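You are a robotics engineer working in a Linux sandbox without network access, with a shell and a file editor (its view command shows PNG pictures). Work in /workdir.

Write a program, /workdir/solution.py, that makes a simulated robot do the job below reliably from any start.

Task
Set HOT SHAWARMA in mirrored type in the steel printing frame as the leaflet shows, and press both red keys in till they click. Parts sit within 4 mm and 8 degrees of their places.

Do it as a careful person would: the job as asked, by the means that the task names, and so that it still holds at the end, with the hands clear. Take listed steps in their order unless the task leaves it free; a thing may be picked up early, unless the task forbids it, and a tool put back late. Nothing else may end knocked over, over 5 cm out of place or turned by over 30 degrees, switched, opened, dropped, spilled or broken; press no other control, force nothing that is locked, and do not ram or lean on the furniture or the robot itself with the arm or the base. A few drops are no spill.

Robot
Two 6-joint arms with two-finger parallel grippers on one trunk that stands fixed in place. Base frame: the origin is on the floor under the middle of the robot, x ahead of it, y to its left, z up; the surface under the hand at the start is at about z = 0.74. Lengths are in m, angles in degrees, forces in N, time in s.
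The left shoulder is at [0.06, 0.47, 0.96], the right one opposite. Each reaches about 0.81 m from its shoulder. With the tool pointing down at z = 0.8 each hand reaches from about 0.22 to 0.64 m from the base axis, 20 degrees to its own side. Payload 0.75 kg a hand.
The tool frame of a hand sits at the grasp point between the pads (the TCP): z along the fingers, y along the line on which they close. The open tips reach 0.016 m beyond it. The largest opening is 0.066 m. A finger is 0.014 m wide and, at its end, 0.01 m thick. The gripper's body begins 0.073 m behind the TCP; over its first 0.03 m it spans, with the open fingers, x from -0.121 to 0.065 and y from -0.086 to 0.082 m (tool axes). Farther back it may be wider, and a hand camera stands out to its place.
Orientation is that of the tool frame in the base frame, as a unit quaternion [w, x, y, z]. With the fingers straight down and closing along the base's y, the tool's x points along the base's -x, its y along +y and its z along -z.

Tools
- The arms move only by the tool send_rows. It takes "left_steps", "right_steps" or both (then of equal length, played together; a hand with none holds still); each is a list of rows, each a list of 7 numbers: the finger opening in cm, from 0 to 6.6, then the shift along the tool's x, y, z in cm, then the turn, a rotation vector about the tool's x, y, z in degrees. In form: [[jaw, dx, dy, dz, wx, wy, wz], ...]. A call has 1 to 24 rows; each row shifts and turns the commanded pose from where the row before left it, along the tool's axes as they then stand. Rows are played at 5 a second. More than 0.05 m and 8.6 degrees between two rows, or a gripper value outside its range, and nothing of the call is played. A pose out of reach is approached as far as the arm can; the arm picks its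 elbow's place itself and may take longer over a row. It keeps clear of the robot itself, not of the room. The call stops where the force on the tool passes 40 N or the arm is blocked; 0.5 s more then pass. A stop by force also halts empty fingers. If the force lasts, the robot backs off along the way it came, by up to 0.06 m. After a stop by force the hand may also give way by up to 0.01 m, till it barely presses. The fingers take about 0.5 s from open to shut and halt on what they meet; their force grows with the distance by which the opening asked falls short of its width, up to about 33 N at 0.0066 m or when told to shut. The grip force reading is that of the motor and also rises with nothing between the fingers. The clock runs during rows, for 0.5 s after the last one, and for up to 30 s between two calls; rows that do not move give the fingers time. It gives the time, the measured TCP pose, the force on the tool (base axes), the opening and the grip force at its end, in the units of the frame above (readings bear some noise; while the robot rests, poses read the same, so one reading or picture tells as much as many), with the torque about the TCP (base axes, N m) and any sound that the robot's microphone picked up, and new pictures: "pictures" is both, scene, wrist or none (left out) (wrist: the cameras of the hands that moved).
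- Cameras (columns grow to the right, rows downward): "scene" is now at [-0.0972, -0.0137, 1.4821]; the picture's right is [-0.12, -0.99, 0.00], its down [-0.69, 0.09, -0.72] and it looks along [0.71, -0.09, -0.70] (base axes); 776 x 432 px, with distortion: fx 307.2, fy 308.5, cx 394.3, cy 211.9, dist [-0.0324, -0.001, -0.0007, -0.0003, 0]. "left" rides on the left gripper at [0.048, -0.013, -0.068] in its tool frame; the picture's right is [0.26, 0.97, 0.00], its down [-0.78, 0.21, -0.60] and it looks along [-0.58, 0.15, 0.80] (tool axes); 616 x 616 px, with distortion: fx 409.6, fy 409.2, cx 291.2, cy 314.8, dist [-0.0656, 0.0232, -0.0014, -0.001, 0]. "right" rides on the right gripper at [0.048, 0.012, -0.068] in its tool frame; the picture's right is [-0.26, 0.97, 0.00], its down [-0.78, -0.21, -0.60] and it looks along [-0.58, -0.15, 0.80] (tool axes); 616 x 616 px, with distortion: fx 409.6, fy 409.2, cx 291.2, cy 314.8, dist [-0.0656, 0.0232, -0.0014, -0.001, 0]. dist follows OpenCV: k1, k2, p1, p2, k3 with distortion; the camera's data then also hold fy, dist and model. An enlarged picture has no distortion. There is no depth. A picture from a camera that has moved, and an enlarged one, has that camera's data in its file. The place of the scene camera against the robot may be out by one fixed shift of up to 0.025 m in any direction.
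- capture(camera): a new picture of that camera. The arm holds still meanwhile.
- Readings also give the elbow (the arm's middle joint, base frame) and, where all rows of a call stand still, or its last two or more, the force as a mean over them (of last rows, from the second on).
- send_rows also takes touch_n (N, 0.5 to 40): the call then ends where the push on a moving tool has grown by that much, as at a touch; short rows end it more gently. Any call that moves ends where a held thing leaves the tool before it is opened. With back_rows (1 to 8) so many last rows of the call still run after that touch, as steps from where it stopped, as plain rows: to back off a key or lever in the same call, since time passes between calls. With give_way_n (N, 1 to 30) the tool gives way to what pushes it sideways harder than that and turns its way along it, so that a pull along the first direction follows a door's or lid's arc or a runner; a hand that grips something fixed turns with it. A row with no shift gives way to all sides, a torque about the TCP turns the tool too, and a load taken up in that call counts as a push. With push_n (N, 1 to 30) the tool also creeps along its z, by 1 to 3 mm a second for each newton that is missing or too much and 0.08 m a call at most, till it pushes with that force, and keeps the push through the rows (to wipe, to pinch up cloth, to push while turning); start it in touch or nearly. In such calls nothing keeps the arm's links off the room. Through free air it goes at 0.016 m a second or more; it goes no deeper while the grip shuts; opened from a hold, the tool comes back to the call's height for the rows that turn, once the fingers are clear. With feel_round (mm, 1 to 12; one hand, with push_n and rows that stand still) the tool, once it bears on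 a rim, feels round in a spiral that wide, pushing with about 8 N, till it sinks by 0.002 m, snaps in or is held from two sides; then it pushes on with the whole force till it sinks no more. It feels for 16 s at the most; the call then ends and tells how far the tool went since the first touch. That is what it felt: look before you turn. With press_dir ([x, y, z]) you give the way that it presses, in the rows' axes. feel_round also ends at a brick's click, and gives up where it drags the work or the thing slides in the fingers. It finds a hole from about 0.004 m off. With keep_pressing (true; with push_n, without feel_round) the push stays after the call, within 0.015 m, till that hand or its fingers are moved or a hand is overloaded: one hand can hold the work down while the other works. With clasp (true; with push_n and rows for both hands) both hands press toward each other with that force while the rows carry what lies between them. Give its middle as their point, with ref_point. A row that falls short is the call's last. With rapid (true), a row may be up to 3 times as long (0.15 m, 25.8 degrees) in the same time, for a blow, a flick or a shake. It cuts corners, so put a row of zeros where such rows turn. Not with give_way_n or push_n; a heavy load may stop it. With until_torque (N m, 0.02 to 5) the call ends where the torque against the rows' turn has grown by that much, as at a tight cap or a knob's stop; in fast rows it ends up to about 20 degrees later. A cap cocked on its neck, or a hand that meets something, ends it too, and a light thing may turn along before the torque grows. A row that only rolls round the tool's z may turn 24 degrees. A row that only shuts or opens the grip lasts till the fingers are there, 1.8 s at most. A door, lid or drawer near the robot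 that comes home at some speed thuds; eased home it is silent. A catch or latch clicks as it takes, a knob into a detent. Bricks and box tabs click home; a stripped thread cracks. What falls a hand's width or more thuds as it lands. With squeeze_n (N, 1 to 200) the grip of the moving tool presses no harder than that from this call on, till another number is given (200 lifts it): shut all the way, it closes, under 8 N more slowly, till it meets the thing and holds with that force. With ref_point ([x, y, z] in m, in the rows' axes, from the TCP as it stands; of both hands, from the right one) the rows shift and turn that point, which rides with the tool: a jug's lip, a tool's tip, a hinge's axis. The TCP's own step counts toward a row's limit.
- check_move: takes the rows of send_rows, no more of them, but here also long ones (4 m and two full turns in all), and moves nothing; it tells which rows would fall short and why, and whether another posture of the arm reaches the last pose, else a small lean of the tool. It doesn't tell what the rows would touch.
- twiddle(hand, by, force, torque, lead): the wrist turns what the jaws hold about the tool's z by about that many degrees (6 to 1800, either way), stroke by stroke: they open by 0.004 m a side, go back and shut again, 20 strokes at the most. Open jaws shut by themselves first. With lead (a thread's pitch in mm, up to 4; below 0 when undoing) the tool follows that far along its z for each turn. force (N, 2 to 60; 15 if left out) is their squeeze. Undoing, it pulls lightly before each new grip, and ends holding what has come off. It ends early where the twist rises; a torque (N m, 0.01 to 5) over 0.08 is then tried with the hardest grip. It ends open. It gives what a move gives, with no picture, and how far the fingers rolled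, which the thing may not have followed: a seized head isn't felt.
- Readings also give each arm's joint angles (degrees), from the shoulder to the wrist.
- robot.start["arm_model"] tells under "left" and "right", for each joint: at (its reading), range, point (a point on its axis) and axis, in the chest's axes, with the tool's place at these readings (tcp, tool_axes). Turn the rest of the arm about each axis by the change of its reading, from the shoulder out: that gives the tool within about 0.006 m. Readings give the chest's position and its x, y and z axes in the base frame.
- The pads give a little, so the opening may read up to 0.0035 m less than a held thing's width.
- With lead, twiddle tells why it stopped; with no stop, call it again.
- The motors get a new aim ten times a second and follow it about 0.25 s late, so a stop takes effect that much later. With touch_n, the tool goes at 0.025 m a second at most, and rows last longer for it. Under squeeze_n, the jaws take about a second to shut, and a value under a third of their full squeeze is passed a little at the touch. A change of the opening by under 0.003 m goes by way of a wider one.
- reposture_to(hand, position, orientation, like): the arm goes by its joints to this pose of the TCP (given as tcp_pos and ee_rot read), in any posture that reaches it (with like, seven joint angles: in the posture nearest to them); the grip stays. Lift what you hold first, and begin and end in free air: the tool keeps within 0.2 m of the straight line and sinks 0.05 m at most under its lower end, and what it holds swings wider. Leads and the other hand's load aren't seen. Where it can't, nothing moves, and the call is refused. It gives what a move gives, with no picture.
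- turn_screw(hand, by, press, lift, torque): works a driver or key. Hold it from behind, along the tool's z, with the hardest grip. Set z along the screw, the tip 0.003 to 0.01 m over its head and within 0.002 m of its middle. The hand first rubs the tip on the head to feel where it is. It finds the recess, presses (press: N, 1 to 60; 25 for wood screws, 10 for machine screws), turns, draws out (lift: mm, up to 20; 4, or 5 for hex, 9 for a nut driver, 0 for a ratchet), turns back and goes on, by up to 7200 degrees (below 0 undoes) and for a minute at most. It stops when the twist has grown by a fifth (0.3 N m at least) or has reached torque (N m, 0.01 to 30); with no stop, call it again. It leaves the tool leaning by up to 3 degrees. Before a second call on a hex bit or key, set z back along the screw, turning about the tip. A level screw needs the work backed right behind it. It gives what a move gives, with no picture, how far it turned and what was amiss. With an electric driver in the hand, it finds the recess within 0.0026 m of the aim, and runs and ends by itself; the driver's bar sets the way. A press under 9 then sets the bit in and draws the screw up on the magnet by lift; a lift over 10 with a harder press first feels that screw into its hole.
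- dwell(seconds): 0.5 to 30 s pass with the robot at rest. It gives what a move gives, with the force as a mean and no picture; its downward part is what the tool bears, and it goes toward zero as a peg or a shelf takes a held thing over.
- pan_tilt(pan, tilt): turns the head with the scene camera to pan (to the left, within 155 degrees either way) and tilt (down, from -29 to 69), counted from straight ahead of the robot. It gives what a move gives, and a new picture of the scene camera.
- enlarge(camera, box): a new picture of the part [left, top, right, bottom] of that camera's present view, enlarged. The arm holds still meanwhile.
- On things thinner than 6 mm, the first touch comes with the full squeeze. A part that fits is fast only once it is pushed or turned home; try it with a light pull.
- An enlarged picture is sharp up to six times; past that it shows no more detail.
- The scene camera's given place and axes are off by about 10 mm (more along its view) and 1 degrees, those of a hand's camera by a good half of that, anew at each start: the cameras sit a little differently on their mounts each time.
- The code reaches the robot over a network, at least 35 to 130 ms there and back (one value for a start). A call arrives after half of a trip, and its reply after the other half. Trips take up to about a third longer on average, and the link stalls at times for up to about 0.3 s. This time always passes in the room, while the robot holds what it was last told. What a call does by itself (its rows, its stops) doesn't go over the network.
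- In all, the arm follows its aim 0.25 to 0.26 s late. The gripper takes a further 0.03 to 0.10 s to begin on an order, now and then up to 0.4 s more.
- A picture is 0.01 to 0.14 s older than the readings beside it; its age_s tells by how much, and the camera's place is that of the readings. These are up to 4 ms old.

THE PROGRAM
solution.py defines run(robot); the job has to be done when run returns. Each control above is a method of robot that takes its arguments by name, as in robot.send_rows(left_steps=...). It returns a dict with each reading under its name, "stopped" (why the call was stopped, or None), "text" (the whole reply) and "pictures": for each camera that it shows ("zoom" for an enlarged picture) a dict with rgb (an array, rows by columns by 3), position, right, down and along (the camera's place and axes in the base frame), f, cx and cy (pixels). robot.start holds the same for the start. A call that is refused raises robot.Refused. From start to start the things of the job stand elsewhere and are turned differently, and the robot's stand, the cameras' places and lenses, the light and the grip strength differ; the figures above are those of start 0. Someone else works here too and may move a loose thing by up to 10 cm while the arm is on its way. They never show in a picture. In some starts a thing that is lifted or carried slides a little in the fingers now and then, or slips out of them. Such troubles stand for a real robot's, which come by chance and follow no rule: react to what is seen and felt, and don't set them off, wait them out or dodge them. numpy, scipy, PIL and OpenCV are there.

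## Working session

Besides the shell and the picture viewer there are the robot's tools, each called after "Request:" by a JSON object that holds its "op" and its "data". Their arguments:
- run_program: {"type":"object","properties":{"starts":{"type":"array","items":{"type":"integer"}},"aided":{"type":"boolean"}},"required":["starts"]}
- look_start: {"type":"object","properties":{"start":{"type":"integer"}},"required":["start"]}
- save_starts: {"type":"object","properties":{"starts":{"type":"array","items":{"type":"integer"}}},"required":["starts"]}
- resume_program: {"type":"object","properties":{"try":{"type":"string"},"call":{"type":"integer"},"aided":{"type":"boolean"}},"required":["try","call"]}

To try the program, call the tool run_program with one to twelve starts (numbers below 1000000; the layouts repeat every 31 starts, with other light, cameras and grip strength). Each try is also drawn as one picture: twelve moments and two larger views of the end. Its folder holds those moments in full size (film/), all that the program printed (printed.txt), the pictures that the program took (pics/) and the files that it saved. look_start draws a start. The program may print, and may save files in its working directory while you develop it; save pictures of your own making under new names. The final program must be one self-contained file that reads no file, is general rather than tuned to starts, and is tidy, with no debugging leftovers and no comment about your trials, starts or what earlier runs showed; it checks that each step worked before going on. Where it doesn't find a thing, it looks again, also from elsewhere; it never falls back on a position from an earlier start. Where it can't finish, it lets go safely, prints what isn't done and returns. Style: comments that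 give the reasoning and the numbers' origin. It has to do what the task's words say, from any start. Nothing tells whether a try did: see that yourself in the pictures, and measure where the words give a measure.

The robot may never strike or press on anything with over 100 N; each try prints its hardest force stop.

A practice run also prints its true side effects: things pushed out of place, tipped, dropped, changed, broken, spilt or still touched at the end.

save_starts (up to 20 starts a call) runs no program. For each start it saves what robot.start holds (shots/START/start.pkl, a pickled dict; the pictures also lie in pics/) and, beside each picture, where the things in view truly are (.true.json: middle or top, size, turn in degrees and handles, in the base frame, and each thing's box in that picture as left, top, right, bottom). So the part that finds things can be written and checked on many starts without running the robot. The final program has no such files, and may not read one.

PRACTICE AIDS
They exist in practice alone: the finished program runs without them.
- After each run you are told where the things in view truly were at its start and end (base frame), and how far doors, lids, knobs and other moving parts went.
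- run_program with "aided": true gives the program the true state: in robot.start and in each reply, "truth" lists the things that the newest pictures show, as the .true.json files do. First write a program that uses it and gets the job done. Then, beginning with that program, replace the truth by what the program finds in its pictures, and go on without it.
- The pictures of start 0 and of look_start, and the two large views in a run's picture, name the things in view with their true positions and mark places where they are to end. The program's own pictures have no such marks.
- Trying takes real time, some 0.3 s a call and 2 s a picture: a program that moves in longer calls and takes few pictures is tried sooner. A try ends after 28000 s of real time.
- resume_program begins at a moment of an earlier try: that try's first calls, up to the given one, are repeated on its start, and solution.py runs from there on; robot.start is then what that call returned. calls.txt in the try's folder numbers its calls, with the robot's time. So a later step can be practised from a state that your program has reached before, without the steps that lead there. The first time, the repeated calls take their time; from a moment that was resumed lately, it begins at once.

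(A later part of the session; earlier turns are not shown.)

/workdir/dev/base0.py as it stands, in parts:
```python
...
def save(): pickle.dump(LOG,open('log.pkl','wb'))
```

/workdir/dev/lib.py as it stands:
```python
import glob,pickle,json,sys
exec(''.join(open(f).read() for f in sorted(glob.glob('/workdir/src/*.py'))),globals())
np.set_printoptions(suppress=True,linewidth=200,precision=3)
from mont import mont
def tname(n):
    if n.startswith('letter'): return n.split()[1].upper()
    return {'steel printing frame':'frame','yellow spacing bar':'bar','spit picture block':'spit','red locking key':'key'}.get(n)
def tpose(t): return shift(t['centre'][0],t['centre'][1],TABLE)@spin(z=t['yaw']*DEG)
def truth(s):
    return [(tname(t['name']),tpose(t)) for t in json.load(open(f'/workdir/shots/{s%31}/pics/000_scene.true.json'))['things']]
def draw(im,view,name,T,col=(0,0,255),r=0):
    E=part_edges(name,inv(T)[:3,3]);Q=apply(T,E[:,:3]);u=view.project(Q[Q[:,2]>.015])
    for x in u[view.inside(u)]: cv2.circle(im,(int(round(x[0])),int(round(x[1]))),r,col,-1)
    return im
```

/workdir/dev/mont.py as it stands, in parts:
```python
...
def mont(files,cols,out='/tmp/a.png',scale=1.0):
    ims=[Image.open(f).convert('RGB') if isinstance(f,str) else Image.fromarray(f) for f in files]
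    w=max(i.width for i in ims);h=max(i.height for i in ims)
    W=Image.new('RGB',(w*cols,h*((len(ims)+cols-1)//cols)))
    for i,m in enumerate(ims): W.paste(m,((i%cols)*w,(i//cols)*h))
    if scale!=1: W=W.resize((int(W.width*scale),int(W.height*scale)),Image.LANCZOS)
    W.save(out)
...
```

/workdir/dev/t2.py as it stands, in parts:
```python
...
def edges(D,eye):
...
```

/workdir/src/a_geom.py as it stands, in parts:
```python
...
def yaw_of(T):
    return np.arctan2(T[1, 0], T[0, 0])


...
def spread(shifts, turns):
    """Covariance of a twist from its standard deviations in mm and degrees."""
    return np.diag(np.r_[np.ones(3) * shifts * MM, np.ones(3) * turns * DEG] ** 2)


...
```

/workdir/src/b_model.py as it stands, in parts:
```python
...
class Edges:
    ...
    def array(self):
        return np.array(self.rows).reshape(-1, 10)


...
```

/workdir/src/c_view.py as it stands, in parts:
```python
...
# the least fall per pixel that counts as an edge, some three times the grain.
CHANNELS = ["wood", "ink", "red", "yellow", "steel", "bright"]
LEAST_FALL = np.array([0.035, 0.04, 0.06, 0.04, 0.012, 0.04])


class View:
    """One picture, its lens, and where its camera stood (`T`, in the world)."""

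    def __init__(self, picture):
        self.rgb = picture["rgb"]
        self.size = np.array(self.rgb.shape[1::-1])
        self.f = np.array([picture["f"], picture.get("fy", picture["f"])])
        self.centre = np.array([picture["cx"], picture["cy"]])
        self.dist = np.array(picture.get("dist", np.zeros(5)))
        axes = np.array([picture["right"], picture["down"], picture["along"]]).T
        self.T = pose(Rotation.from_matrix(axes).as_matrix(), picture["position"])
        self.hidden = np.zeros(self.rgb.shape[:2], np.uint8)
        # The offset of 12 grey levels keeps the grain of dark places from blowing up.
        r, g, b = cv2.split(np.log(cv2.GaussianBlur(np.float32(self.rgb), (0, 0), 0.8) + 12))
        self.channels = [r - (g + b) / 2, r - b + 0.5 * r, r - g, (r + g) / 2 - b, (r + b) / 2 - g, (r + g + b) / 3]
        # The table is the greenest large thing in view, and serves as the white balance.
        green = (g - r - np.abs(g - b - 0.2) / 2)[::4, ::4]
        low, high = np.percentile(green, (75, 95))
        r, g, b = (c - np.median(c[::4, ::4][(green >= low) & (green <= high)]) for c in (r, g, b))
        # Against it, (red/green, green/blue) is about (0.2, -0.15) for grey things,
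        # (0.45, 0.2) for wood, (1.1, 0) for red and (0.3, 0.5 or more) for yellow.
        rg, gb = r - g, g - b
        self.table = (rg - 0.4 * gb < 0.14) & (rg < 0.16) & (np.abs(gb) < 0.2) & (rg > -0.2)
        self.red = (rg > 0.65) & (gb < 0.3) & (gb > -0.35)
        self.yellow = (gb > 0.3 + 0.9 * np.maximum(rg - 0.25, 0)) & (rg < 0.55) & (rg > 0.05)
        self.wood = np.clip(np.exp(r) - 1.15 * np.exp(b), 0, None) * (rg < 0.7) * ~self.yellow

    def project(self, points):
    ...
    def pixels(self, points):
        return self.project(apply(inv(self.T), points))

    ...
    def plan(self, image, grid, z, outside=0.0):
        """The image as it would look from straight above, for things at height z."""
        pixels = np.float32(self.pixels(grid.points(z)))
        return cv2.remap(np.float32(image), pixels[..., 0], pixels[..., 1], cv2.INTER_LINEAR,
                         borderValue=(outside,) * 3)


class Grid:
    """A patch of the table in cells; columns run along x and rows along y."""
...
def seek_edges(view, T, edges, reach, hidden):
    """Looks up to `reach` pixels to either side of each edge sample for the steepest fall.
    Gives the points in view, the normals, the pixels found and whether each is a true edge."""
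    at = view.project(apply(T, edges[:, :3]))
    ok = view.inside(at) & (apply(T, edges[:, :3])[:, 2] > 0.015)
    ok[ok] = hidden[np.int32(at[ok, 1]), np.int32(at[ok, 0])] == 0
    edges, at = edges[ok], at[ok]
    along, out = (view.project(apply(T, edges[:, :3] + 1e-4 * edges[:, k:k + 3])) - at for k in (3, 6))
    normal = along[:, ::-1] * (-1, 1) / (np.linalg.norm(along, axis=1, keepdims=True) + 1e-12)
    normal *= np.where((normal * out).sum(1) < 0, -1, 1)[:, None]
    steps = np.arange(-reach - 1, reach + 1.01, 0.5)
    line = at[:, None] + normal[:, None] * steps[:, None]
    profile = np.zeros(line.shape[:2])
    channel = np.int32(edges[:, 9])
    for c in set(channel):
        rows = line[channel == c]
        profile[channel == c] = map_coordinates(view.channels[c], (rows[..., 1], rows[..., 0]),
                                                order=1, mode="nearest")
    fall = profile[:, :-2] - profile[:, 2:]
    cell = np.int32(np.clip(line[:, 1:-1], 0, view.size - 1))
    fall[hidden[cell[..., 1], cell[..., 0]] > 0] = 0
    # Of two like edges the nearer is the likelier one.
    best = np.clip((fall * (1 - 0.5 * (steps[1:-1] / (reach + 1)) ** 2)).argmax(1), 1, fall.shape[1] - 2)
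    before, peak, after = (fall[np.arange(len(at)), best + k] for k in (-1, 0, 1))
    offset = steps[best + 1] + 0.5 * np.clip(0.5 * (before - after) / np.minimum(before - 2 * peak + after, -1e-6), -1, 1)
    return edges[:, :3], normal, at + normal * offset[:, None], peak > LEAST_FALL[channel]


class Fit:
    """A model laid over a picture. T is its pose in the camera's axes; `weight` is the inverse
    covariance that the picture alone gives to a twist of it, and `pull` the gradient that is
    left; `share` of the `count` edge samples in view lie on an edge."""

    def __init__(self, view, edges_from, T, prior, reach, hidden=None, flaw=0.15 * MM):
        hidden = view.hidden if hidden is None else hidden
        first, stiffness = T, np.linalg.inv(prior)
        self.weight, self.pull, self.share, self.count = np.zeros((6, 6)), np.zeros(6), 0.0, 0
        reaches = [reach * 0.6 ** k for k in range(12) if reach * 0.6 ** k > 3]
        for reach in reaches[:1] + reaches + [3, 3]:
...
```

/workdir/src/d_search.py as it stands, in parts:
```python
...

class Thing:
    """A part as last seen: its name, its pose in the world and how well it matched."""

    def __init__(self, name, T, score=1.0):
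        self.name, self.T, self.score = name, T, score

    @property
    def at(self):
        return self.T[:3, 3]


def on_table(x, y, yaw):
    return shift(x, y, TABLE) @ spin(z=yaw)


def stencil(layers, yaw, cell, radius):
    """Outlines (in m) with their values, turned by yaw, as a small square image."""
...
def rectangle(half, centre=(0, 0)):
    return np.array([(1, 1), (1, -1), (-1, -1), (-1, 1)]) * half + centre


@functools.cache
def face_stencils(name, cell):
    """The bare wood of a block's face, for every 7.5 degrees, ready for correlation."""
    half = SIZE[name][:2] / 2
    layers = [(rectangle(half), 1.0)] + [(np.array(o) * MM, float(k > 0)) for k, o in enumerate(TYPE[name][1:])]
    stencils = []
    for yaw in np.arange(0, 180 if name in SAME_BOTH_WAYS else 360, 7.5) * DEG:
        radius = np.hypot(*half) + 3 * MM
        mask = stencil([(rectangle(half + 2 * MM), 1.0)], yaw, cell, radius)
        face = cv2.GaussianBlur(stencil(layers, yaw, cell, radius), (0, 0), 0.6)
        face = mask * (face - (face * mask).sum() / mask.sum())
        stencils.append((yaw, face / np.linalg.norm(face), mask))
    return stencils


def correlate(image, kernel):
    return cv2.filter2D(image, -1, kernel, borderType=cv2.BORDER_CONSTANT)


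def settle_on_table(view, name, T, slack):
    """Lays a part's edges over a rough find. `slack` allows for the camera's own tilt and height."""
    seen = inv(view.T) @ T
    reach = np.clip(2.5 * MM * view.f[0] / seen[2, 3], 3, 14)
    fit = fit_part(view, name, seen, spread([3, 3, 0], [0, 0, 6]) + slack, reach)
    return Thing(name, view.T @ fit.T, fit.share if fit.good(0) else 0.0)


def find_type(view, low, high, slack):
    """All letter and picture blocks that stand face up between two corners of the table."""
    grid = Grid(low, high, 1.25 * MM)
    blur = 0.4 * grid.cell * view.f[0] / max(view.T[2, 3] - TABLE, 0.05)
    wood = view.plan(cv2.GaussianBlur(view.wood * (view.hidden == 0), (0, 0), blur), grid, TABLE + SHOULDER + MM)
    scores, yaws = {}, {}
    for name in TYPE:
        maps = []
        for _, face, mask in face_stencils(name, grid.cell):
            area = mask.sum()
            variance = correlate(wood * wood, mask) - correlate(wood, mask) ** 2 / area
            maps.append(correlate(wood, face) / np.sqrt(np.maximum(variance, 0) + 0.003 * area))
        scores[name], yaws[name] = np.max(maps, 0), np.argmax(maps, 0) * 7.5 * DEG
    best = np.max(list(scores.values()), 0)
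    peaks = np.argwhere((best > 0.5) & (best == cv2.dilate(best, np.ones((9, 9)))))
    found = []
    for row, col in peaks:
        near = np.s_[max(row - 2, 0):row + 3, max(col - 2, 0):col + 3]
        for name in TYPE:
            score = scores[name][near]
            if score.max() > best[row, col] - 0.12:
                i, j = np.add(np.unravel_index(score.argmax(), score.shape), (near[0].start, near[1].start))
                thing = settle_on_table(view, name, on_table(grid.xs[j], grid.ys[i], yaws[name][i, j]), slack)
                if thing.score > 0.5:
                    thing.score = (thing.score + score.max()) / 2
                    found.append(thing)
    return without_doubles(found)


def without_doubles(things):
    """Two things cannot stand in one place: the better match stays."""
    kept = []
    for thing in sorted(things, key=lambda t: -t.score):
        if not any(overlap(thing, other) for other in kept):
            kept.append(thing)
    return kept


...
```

View /workdir/start0/pics/000_scene.png

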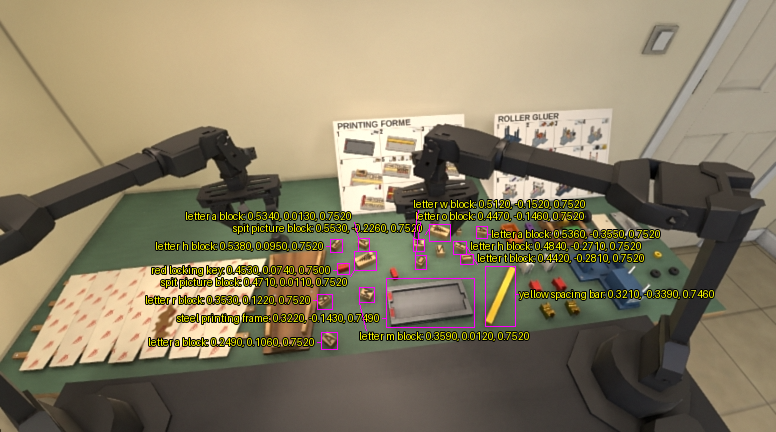

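```bash
cd /workdir/dev; cat t8.py t9.py; cat mont.py; python3 -c "
from lib import *
L=pickle.load(open('../runs/007_start1/log.pkl','rb'))
ims=[cv2.resize(e['pic']['rgb'],(480,480 if e['side']!='scene' else 270)) for e in L if e.get('tag') in('cal','finger')][:16]
import PIL.Image as I
I.fromarray(np.vstack([np.hstack(ims[i*4:i*4+4]) for i in range(4)])).resize((1600,1600)).save('/tmp/a.png')
"
```

```text
from lib import *
import time
ims=[]
for s in (1,9,11,13):
    L=[e for e in pickle.load(open(f'../runs/007_start{s}/log.pkl','rb')) if 'tag' in e]
    for e in [e for e in L if e['tag']=='s3']:
        v=View(e['pic']);lo,hi=(.18,-.45),(.72,.38);sl=spread([0,0,3],[.5,.5,0])
        t=time.time();F=find_type(v,lo,hi,sl);t1=time.time()-t
        F+=find_plain(v,'key',lo,hi,sl)+find_plain(v,'bar',lo,hi,sl);t2=time.time()-t
        fr=find_frame(v,lo,hi);print(t1,t2,time.time()-t,fr.score)
        F.append(settle_on_table(v,'frame',fr.T,sl))
        im=v.rgb.copy();tr=truth(s)
        for f in F:
            draw(im,v,f.name,inv(v.T)@f.T)
            n,T=min(tr,key=lambda t:np.linalg.norm(t[1][:3,3]-f.at))
            print(f.name,n,round(f.score,2),((f.at-T[:3,3])*1000).round(0),round(wrap(yaw_of(f.T)-yaw_of(T))/DEG),end=' | ')
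        print()
        ims.append(im)
mont(ims,2)
import lib
from lib import *
L={e['tag']:e for e in pickle.load(open('../runs/006_start0/log.pkl','rb')) if 'tag' in e}
L1=[e for e in pickle.load(open('../runs/007_start1/log.pkl','rb')) if 'tag' in e]
views=[View(e['pic']) for e in L1 if e['tag']=='S']+[View(L[k]['pic']) for k in ('T','Rside','keyside2','N','W','spit','A','O','H','M','R','E')]
sl=spread([0,0,10],[5,5,0])
Fs=[]
for v in views:
    ax=v.project(np.array([[0,0,1.]]));d=v.T[:3,:3]@np.r_[(v.size/2-v.centre)/v.f,1];c=v.T[:3,3]+d*(0.76-v.T[2,3])/d[2]
    F=find_type(v,c[:2]-.06,c[:2]+.06,sl)+find_plain(v,'key',c[:2]-.06,c[:2]+.06,sl)
    print([(f.name,round(f.score,2)) for f in F]);Fs.append(F)
pickle.dump([[(f.name,f.T) for f in F] for F in Fs],open('fs.pkl','wb'))
ims=[]
for sh in (19,20,20.5,21,21.5):
  lib.SHOULDER=sh*MM
  for n in TYPE: SIZE[n][2]=sh*MM
  out=[]
  for v,F in zip(views,Fs):
    im=v.rgb.copy()
    for f in F:
        ft=fit_part(v,f.name,inv(v.T)@f.T,spread(10,5),10);out.append(round(ft.share,2))
        draw(im,v,f.name,ft.T,r=1)
    if sh==21 and F: ims.append(im)
  print(sh,np.array(out))
mont(ims[:6],3,scale=.9)
import sys
from PIL import Image
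def mont(files,cols,out='/tmp/a.png',scale=1.0):
    ims=[Image.open(f).convert('RGB') if isinstance(f,str) else Image.fromarray(f) for f in files]
    w=max(i.width for i in ims);h=max(i.height for i in ims)
    W=Image.new('RGB',(w*cols,h*((len(ims)+cols-1)//cols)))
    for i,m in enumerate(ims): W.paste(m,((i%cols)*w,(i//cols)*h))
    if scale!=1: W=W.resize((int(W.width*scale),int(W.height*scale)),Image.LANCZOS)
    W.save(out)
if __name__=='__main__':
    mont(sys.argv[2:],int(sys.argv[1]))
```

View /tmp/a.png

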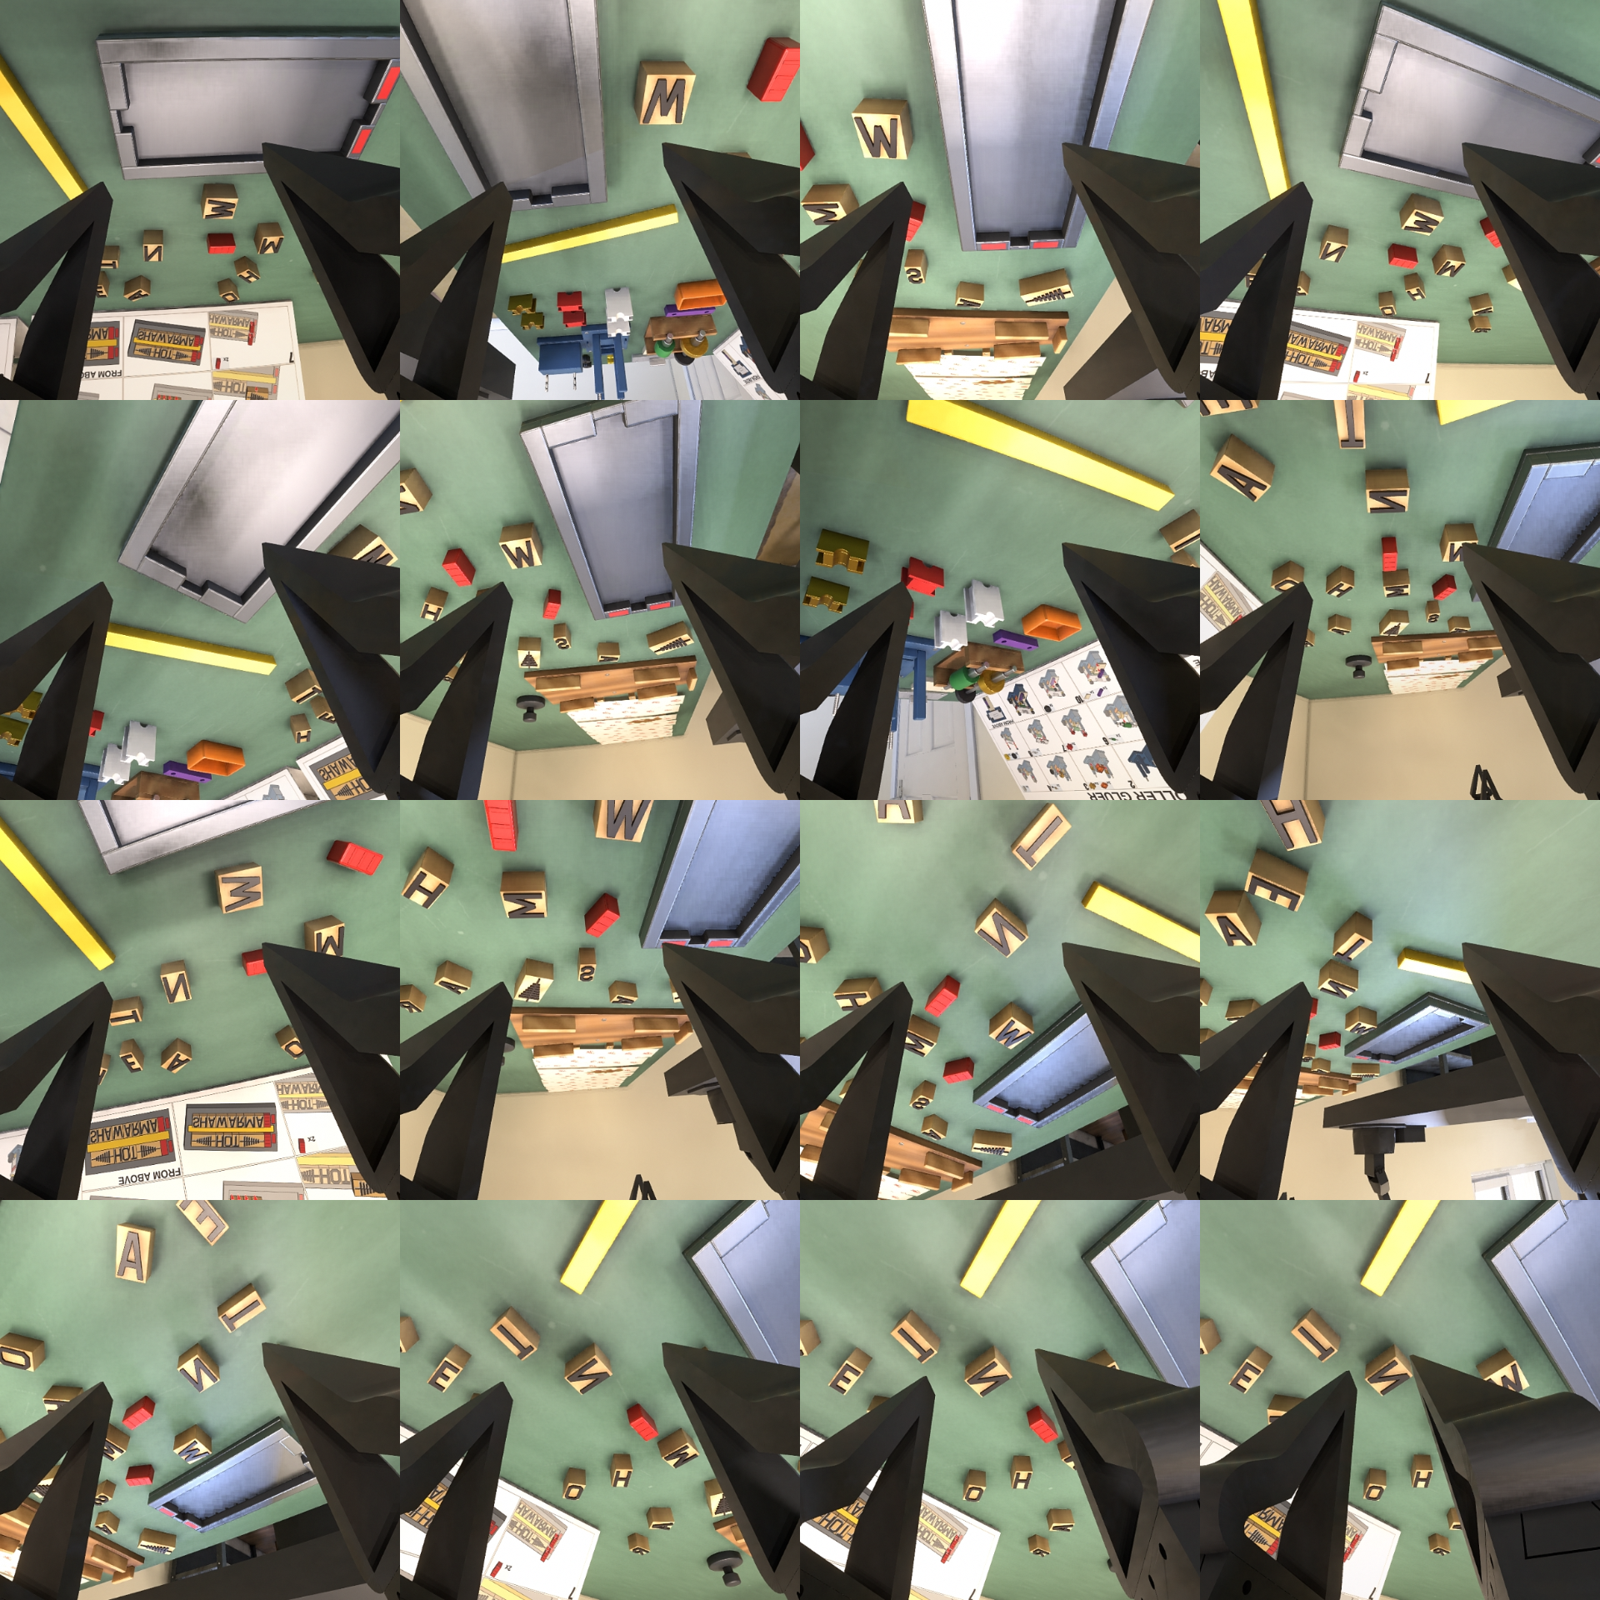

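```bash
cd /workdir; python3 - <<'E'
import re
p='src/c_view.py';s=open(p).read()
old=s[s.index('        # The offset of 12 grey levels'):s.index('        # The table is the greenest')]
new='''        # The offset of 12 grey levels keeps the grain of dark places from blowing up.
        self.smooth = cv2.GaussianBlur(np.float32(self.rgb), (0, 0), 0.7) + 12
        r, g, b = cv2.split(np.log(self.smooth))
'''
s=s.replace(old,new)
old=s[s.index('CHANNELS = ['):s.index('\n\nclass View')]
new='''CHANNELS = ["wood", "ink", "red", "yellow", "steel", "bright"]
MIX = np.array([[1, -0.5, -0.5], [1.5, 0, -1], [1, -1, 0], [0.5, 0.5, -1], [0.5, -1, 0.5], [0.33, 0.33, 0.33]])
LEAST_FALL = np.array([0.035, 0.04, 0.06, 0.04, 0.012, 0.04])
'''
s=s.replace(old,new)
old=s[s.index('    profile = np.zeros(line.shape[:2])'):s.index('\n\nclass Fit')]
new='''    channel = np.int32(edges[:, 9])
    colours = np.stack([map_coordinates(view.smooth[..., c], (line[..., 1], line[..., 0]), order=1, mode="nearest")
                        for c in range(3)], -1)
    profile = (np.log(colours) * MIX[channel][:, None]).sum(-1)
    fall = profile[:, :-2] - profile[:, 2:]
    cell = np.int32(np.clip(line[:, 1:-1], 0, view.size - 1))
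    fall[hidden[cell[..., 1], cell[..., 0]] > 0] = 0
    # Of two like edges the nearer is the likelier one.
    rows = np.arange(len(at))
    best = (fall * (1 - 0.5 * (steps[1:-1] / (reach + 1)) ** 2)).argmax(1)
    sharp = fall[rows, best] > LEAST_FALL[channel]
    # Logarithms shift an edge towards its dark side, so its place is taken from the plain
    # colours: the middle of their change within 1.5 pixels.
    near = np.clip(best[:, None] + np.arange(-3, 4), 0, fall.shape[1] - 1)
    change = (colours[:, :-2] - colours[:, 2:])[rows[:, None], near]
    change = (change * change[:, 3:4]).sum(-1)
    change = np.maximum(change - 0.5 * change.max(1, keepdims=True), 0) + 1e-9
    offset = (steps[near + 1] * change).sum(1) / change.sum(1)
    return edges[:, :3], normal, at + normal * offset[:, None], sharp
'''
s=s.replace(old,new)
open(p,'w').write(s)

p='src/d_search.py';s=open(p).read()
old=s[s.index('@functools.cache\ndef face_stencils'):s.index('def correlate')]
new='''@functools.cache
def face_stencils(name):
    """The bare wood of a block's face and the patch round it, a column for every 7.5 degrees."""
    half = SIZE[name][:2] / 2
    layers = [(rectangle(half), 1.0)] + [(np.array(o) * MM, float(k > 0)) for k, o in enumerate(TYPE[name][1:])]
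    yaws = np.arange(0, 180 if name in SAME_BOTH_WAYS else 360, 7.5) * DEG
    radius = np.hypot(*half) + 2 * MM
    masks = np.array([stencil([(rectangle(half + 2 * MM), 1.0)], yaw, FACE_CELL, radius).ravel() for yaw in yaws]).T
    faces = np.array([cv2.GaussianBlur(stencil(layers, yaw, FACE_CELL, radius), (0, 0), 0.6).ravel() for yaw in yaws]).T
    faces = masks * (faces - (faces * masks).sum(0) / masks.sum(0))
    return yaws, faces / np.linalg.norm(faces, axis=0), masks


'''
s=s.replace(old,new)
s=s.replace('class Thing:','FACE_CELL = 1.4 * MM    # fine enough for strokes 3.4 mm wide\n\n\nclass Thing:')
old=s[s.index('def find_type('):s.index('def without_doubles')]
new='''def find_type(view, low, high, slack):
    """All letter and picture blocks that stand face up between two corners of the table."""
    grid = Grid(np.subtract(low[:2], 0.035), np.add(high[:2], 0.035), FACE_CELL)
    blur = 0.4 * grid.cell * view.f[0] / max(view.T[2, 3] - TABLE, 0.05)
    wood = view.plan(cv2.GaussianBlur(view.wood * (view.hidden == 0), (0, 0), blur), grid, TABLE + SHOULDER + MM)
    woody = cv2.blur(np.float32(wood > 0.15), (13, 13)) > 0.3
    pad = 25
    rows, cols = np.nonzero(woody[pad:-pad, pad:-pad]) + np.array([[pad], [pad]])
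    scores, yaws = np.zeros((2, len(TYPE), *wood.shape), np.float32)
    for k, name in enumerate(TYPE):
        turns, faces, masks = face_stencils(name)
        side, area = round(len(faces) ** 0.5), masks.sum(0)
        windows = np.lib.stride_tricks.sliding_window_view(wood, (side, side))
        for i in range(0, len(rows), 2000):
            r, c = rows[i:i + 2000], cols[i:i + 2000]
            patches = windows[r - side // 2, c - side // 2].reshape(len(r), -1)
            variance = (patches * patches) @ masks - (patches @ masks) ** 2 / area
            match = patches @ faces / np.sqrt(np.maximum(variance, 0) + 0.003 * area)
            scores[k, r, c], yaws[k, r, c] = match.max(1), turns[match.argmax(1)]
    best = scores.max(0)
    found = []
    for row, col in np.argwhere((best > 0.5) & (best == cv2.dilate(best, np.ones((15, 15))))):
        for k, name in enumerate(TYPE):
            score = scores[k, row - 3:row + 4, col - 3:col + 4]
            if score.max() > best[row, col] - 0.1:
                i, j = np.add(np.unravel_index(score.argmax(), score.shape), (row - 3, col - 3))
                thing = settle_on_table(view, name, on_table(grid.xs[j], grid.ys[i], yaws[k, i, j]), slack)
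                if thing.score > 0.4:
                    thing.score = (thing.score + score.max()) / 2
                    found.append(thing)
    return without_doubles(found)


'''
s=s.replace(old,new)
open(p,'w').write(s)
E
cd dev; python3 t8.py
```

```text
5.291428804397583 5.5991785526275635 6.8328001499176025 1.3442975
N T 0.81 [-4. 74.  0.] 92 | H H 0.8 [16. 19.  1.] 1 | A A 0.79 [ 6. 17.  0.] 2 | M M 0.79 [10. 18.  1.] 1 | S S 0.79 [ 8. 18.  0.] 2 | spit spit 0.79 [ 7. 16.  1.] 2 | T T 0.77 [15. 17.  1.] 2 | E A 0.75 [  0. -28.   0.] -122 | W W 0.75 [11. 17.  1.] 1 | A A 0.74 [14. 19.  1.] 1 | O O 0.74 [11. 21. -0.] -179 | H H 0.74 [11. 20.  0.] -179 | spit spit 0.7 [ 7. 19.  1.] 1 | key key 0.8 [11. 18. -2.] 177 | key M 0.84 [ 18. -37.  -1.] 87 | bar bar 0.95 [16. 14. -1.] 1 | frame frame 0.44 [15. 15. -0.] 2 | 
7.0591981410980225 7.421279191970825 8.620968341827393 1.3144042
T T 0.88 [ 8. 16.  0.] 0 | A A 0.78 [10. 20.  0.] 0 | H H 0.77 [10. 16.  0.] 0 | A A 0.77 [10. 16.  1.] 1 | A A 0.73 [10. 18.  0.] 0 | O O 0.73 [12. 17.  0.] -179 | spit spit 0.72 [ 9. 19.  1.] 0 | H H 0.71 [12. 15. -0.] 179 | R R 0.68 [10. 17.  0.] 1 | N O 0.66 [ 38. -30.   1.] 148 | E W 0.62 [11. 69.  0.] 141 | M M 0.6 [15. 19. -1.] -3 | spit spit 0.58 [13. 22.  1.] 0 | key key 0.88 [-11.  84.  -1.] -85 | key key 0.88 [14. 18. -1.] 176 | bar bar 0.86 [10. 15. -0.] 0 | frame frame 0.47 [10. 17. -1.] -1 | 
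6.40676736831665 6.680896043777466 7.898886203765869 1.3163047
N spit 0.85 [53. 50.  1.] -92 | spit spit 0.82 [ 17. -16.   2.] 0 | A A 0.81 [ 18. -17.   1.] 0 | R R 0.8 [ 17. -21.   1.] 1 | O O 0.8 [ 22. -17.   0.] -179 | W W 0.79 [ 19. -20.   1.] 0 | H H 0.78 [ 22. -20.   1.] 179 | H H 0.78 [ 23. -20.   0.] -1 | A A 0.78 [ 22. -25.   0.] 0 | A A 0.76 [ 21. -19.   1.] 0 | spit spit 0.75 [ 21. -22.   1.] 0 | E A 0.74 [58. 27. -0.] -135 | M M 0.74 [ 20. -16.   1.] 0 | S S 0.73 [ 20. -19.   1.] 0 | T T 0.62 [ 24. -30.   0.] 180 | key H 0.89 [33. 42. -2.] 159 | key S 0.89 [-8. 24. -1.] 98 | bar bar 0.88 [ 24. -25.  -3.] 0 | frame frame 0.51 [ 19. -20.  -2.] 0 | 
5.796367883682251 5.974631309509277 6.843616008758545 1.117284
A A 0.88 [  7. -11.   1.] 0 | N M 0.82 [-48.  13.   1.] -91 | H H 0.81 [ 10. -12.   1.] 0 | H H 0.8 [ 10. -15.   1.] -179 | A A 0.76 [ 13. -12.   1.] 0 | O O 0.75 [ 11. -13.   0.] -180 | T T 0.75 [ 14. -18.   1.] 1 | E M 0.74 [ 31. -63.   1.] -86 | spit spit 0.74 [ 10. -10.   1.] 0 | spit spit 0.74 [15. -8.  1.] 0 | S S 0.73 [ 13. -18.   1.] 1 | M M 0.71 [ 14. -16.   0.] 0 | W W 0.68 [ 15. -10.   0.] 0 | key key 0.9 [ 18. -13.  -0.] 176 | key H 0.8 [-25.  54.  -1.] 157 | bar bar 0.7 [ 10. -17.   0.] -180 | frame frame 0.48 [  7. -14.   1.] 0 | 
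```

View /tmp/a.png

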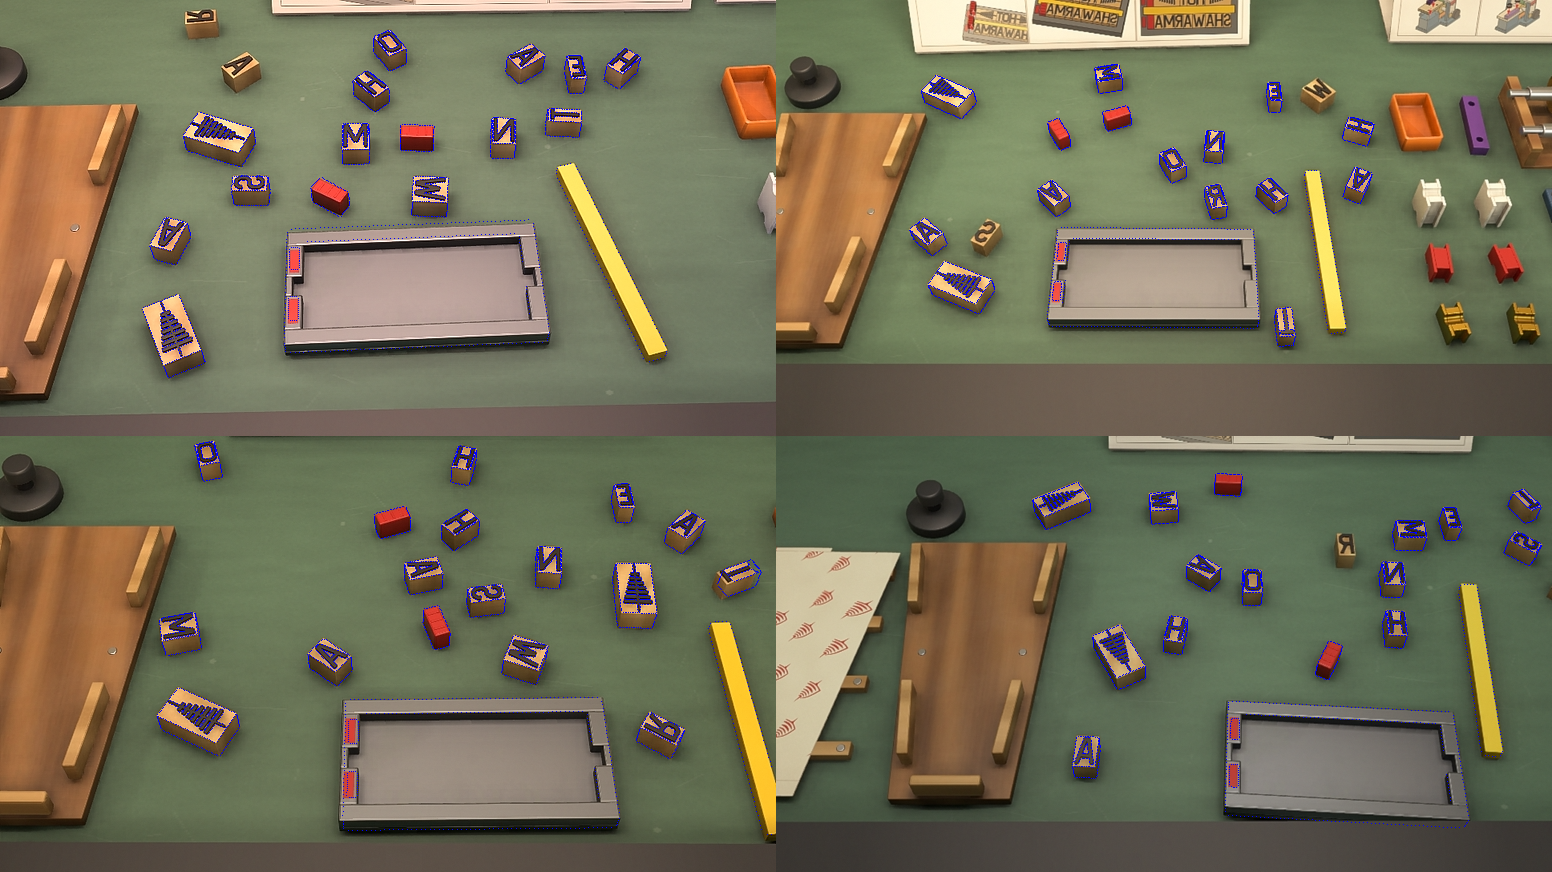

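```bash
cd /workdir/dev; cat > t10.py <<'E'
from lib import *
import lib
ims=[]
for s,names in ((1,'RA'),(9,'SW'),(13,'R'),(11,'T')):
    L=[e for e in pickle.load(open(f'../runs/007_start{s}/log.pkl','rb')) if 'tag' in e]
    e=[e for e in L if e['tag']=='s3'][0];v=View(e['pic'])
    off={1:(11,18),9:(10,17),11:(21,-20),13:(11,-13)}[s]
    for n,T in truth(s):
        if n in list(names):
            c=T[:2,3]+np.array(off)*MM
            g=Grid(c-.03,c+.03,.25*MM)
            a=v.plan(v.rgb,g,TABLE+.022);w=v.plan(v.wood,g,TABLE+.022)
            ims+=[np.uint8(a),np.uint8(np.clip(np.dstack([w]*3)*150,0,255))]
            th=settle_on_table(v,n,on_table(*c,yaw_of(T)),spread([0,0,3],[.5,.5,0]));print(s,n,th.score,w.max())
mont(ims,6)
E
python3 t10.py
```

```text
1 A 0.8505154639175257 0.78283256
1 A 0.8608247422680413 0.76963145
1 R 0.1111111111111111 0.58548427
1 A 0.8711340206185567 0.7433698
9 S 0.8864864864864865 0.61785704
9 W 0.7478991596638656 0.64091253
13 R 0.8585858585858586 0.7375425
11 T 0.9177215189873418 0.7531877
```

View /tmp/a.png

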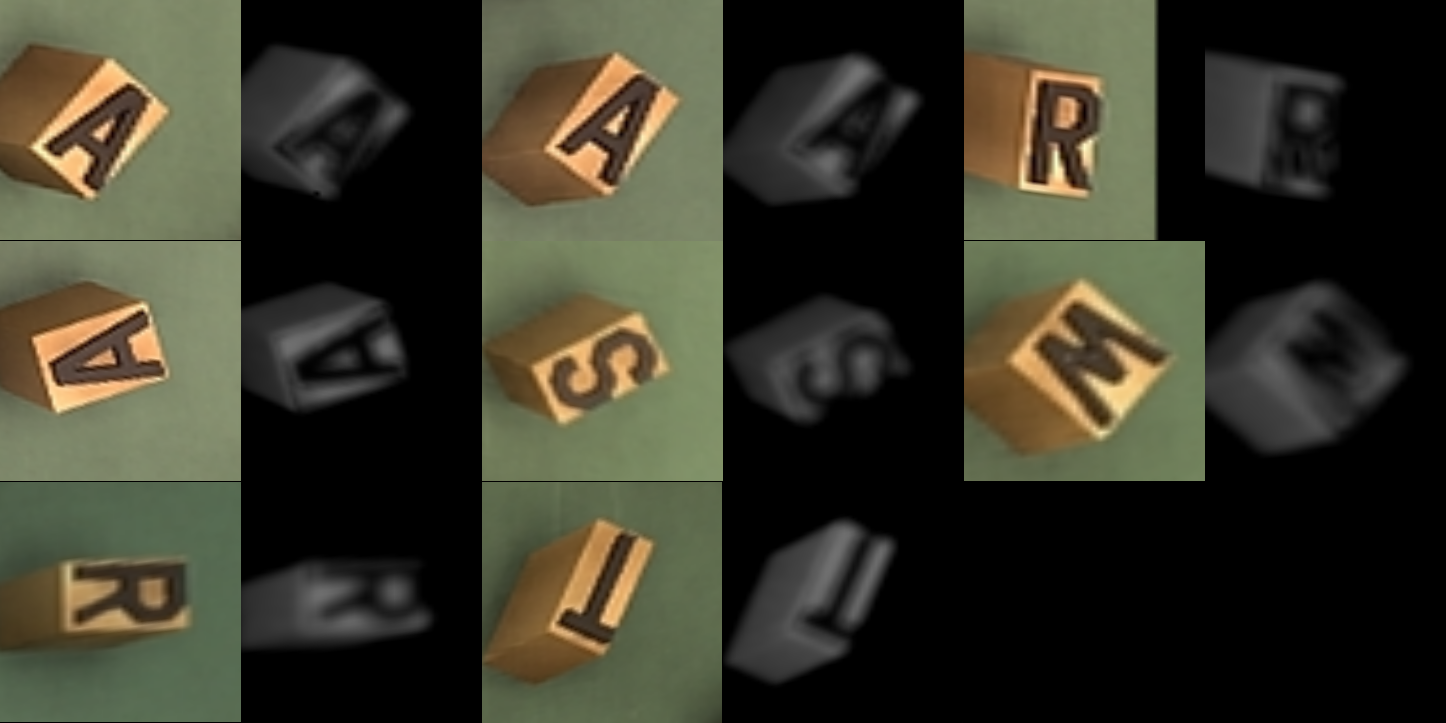

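```bash
cd /workdir; python3 - <<'E'
p='src/c_view.py';s=open(p).read()
s=s.replace('''        self.wood = np.clip(np.exp(r) - 1.15 * np.exp(b), 0, None) * (rg < 0.7) * ~self.yellow
''','''        self.wood = (rg + gb > 0.35) & ~self.red & ~self.yellow
        self.light = np.exp(r) + np.exp(g) / 2
''')
open(p,'w').write(s)
p='src/d_search.py';s=open(p).read()
s=s.replace('''    """The bare wood of a block's face and the patch round it, a column for every 7.5 degrees."""''','''    """The brightness of a block's face and the patch it covers, a column for every 7.5 degrees."""''')
s=s.replace('''    layers = [(rectangle(half), 1.0)] + [(np.array(o) * MM, float(k > 0)) for k, o in enumerate(TYPE[name][1:])]
''','''    layers = [(rectangle(2 * half), 0.35), (rectangle(half), 1.0)]
    layers += [(np.array(outline) * MM, float(k > 0)) for k, outline in enumerate(TYPE[name][1:])]
''')
s=s.replace('''    wood = view.plan(cv2.GaussianBlur(view.wood * (view.hidden == 0), (0, 0), blur), grid, TABLE + SHOULDER + MM)
    woody = cv2.blur(np.float32(wood > 0.15), (13, 13)) > 0.3
''','''    light = view.plan(cv2.GaussianBlur(view.light, (0, 0), blur), grid, TABLE + SHOULDER + MM, 1.5)
    woody = cv2.blur(view.plan(view.wood & (view.hidden == 0), grid, TABLE + SHOULDER), (15, 15)) > 0.25
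''')
s=s.replace("*wood.shape","*light.shape").replace("sliding_window_view(wood,","sliding_window_view(light,").replace("+ 0.003 * area","+ 0.01 * area")
open(p,'w').write(s)
E
cd dev; python3 t8.py
```

```text
4.788900375366211 5.072968006134033 6.333454608917236 1.3442975
T T 0.9 [15. 17. -0.] 1 | S S 0.9 [ 8. 18.  0.] 2 | A A 0.89 [14. 19. -0.] 1 | A A 0.88 [ 6. 17.  0.] 2 | N T 0.88 [-3. 73. -0.] 92 | M M 0.88 [10. 18. -0.] 1 | E A 0.87 [  1. -28.  -0.] -122 | H H 0.86 [16. 19.  1.] 1 | H H 0.85 [11. 20.  0.] -179 | spit spit 0.85 [ 7. 19.  1.] 1 | W W 0.84 [12. 17.  0.] 2 | A A 0.84 [ 7. 20.  0.] 1 | spit spit 0.82 [ 7. 16.  1.] 2 | O O 0.82 [11. 21. -0.] -179 | R R 0.82 [ 6. 22. -0.] 2 | key key 0.8 [11. 18. -2.] 177 | key M 0.84 [ 18. -37.  -1.] 87 | bar bar 0.95 [16. 14. -1.] 1 | frame frame 0.44 [15. 15. -0.] 2 | 
3.830124855041504 4.067291498184204 4.931521415710449 1.3144042
T T 0.93 [ 8. 16.  0.] 0 | A A 0.91 [10. 20.  0.] 1 | A A 0.9 [11. 16. -0.] 0 | A A 0.88 [10. 18.  0.] 0 | O O 0.86 [12. 17.  0.] -180 | H H 0.86 [10. 16. -0.] 0 | S S 0.86 [10. 19.  0.] 180 | spit spit 0.81 [ 9. 19.  1.] 0 | R R 0.81 [10. 17. -0.] 0 | H H 0.8 [12. 15. -0.] 179 | W W 0.8 [12. 16.  0.] 1 | N O 0.78 [ 38. -30.   0.] 151 | E W 0.77 [11. 69.  0.] 141 | spit spit 0.77 [13. 22.  1.] 0 | M M 0.74 [14. 19.  0.] 0 | key key 0.88 [-11.  84.  -1.] -85 | key key 0.88 [14. 18. -1.] 176 | bar bar 0.86 [10. 15. -0.] 0 | frame frame 0.47 [10. 17. -1.] -1 | 
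3.8564491271972656 4.031585693359375 4.844087600708008 1.3163047
T T 0.93 [ 21. -24.   1.] 0 | N spit 0.9 [53. 50.  1.] -92 | R R 0.89 [ 17. -21.   1.] 1 | A A 0.89 [ 18. -17.   1.] 0 | A A 0.88 [ 22. -25.   0.] 0 | A A 0.87 [ 21. -19.   1.] 0 | W W 0.87 [ 19. -20.   1.] 0 | S S 0.87 [ 20. -19.   1.] 0 | H H 0.86 [ 22. -20.   1.] 179 | spit spit 0.86 [ 17. -16.   1.] 0 | O O 0.85 [ 22. -17.   0.] -179 | H H 0.85 [ 23. -20.   0.] -1 | E A 0.83 [59. 27. -0.] -135 | M M 0.81 [ 20. -16.   1.] 0 | spit spit 0.81 [ 20. -22.   1.] 0 | key H 0.89 [33. 42. -2.] 159 | key S 0.89 [-8. 24. -1.] 98 | bar bar 0.88 [ 24. -25.  -3.] 0 | frame frame 0.51 [ 19. -20.  -2.] 0 | 
3.223742723464966 3.3962082862854004 4.345810174942017 1.117284
A A 0.89 [ 13. -12.   1.] 0 | A A 0.88 [  7. -11.   1.] 0 | N M 0.88 [-48.  12.  -0.] -92 | H H 0.88 [ 11. -16.   0.] -179 | T T 0.87 [ 13. -18.   1.] 0 | H H 0.86 [ 11. -12.   0.] 0 | S S 0.86 [ 13. -18.   1.] 1 | E T 0.84 [-13.  69.   0.] -24 | R R 0.81 [ 13. -15.   0.] 0 | O O 0.81 [ 11. -13.   0.] -180 | W W 0.79 [ 15. -10.   0.] 0 | spit spit 0.79 [16. -8.  1.] 0 | M M 0.79 [ 14. -16.   0.] 0 | spit spit 0.76 [ 10. -10.   1.] 0 | key key 0.9 [ 18. -13.  -0.] 176 | key H 0.8 [-25.  54.  -1.] 157 | bar bar 0.7 [ 10. -17.   0.] -180 | frame frame 0.48 [  7. -14.   1.] 0 | 
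```

```bash
cd /workdir/dev; cat > t11.py <<'E'
from lib import *
ims=[]
for s in (1,9):
    L=[e for e in pickle.load(open(f'../runs/007_start{s}/log.pkl','rb')) if e.get('tag')=='finger']
    for e in L[:3] if s==1 else L[3:]:
        print(e['side'],e['r'][e['side']+'_width'],e['pic']['f'],e['pic']['cx'],e['pic']['cy'])
        ims.append(np.uint8(255*(e['pic']['rgb']/255.)**.5))
mont(ims,3,scale=1.0)
E
python3 t11.py; ls ../runs/005_start0/pics
```

```text
right 0.0659 409.6 291.2 314.8
right 0.045 409.6 291.2 314.8
right 0.025 409.6 291.2 314.8
left 0.0661 409.6 291.2 314.8
left 0.0451 409.6 291.2 314.8
left 0.0251 409.6 291.2 314.8
000_left.json
000_left.png
000_right.json
000_right.png
000_scene.json
000_scene.png
005_right.json
005_right.png
007_right.json
007_right.png
010_right.json
010_right.png
012_right.json
012_right.png
016_right.json
016_right.png
018_right.json
018_right.png
020_right.json
020_right.png
022_right.json
022_right.png
024_right.json
024_right.png
027_right.json
027_right.png
029_right.json
029_right.png
031_right.json
031_right.png
033_right.json
033_right.png
035_right.json
035_right.png
037_right.json
037_right.png
039_right.json
039_right.png
042_right.json
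042_right.png
044_right.json
044_right.png
073_right.json
073_right.png
076_right.json
076_right.png
078_right.json
078_right.png
080_right.json
080_right.png
```

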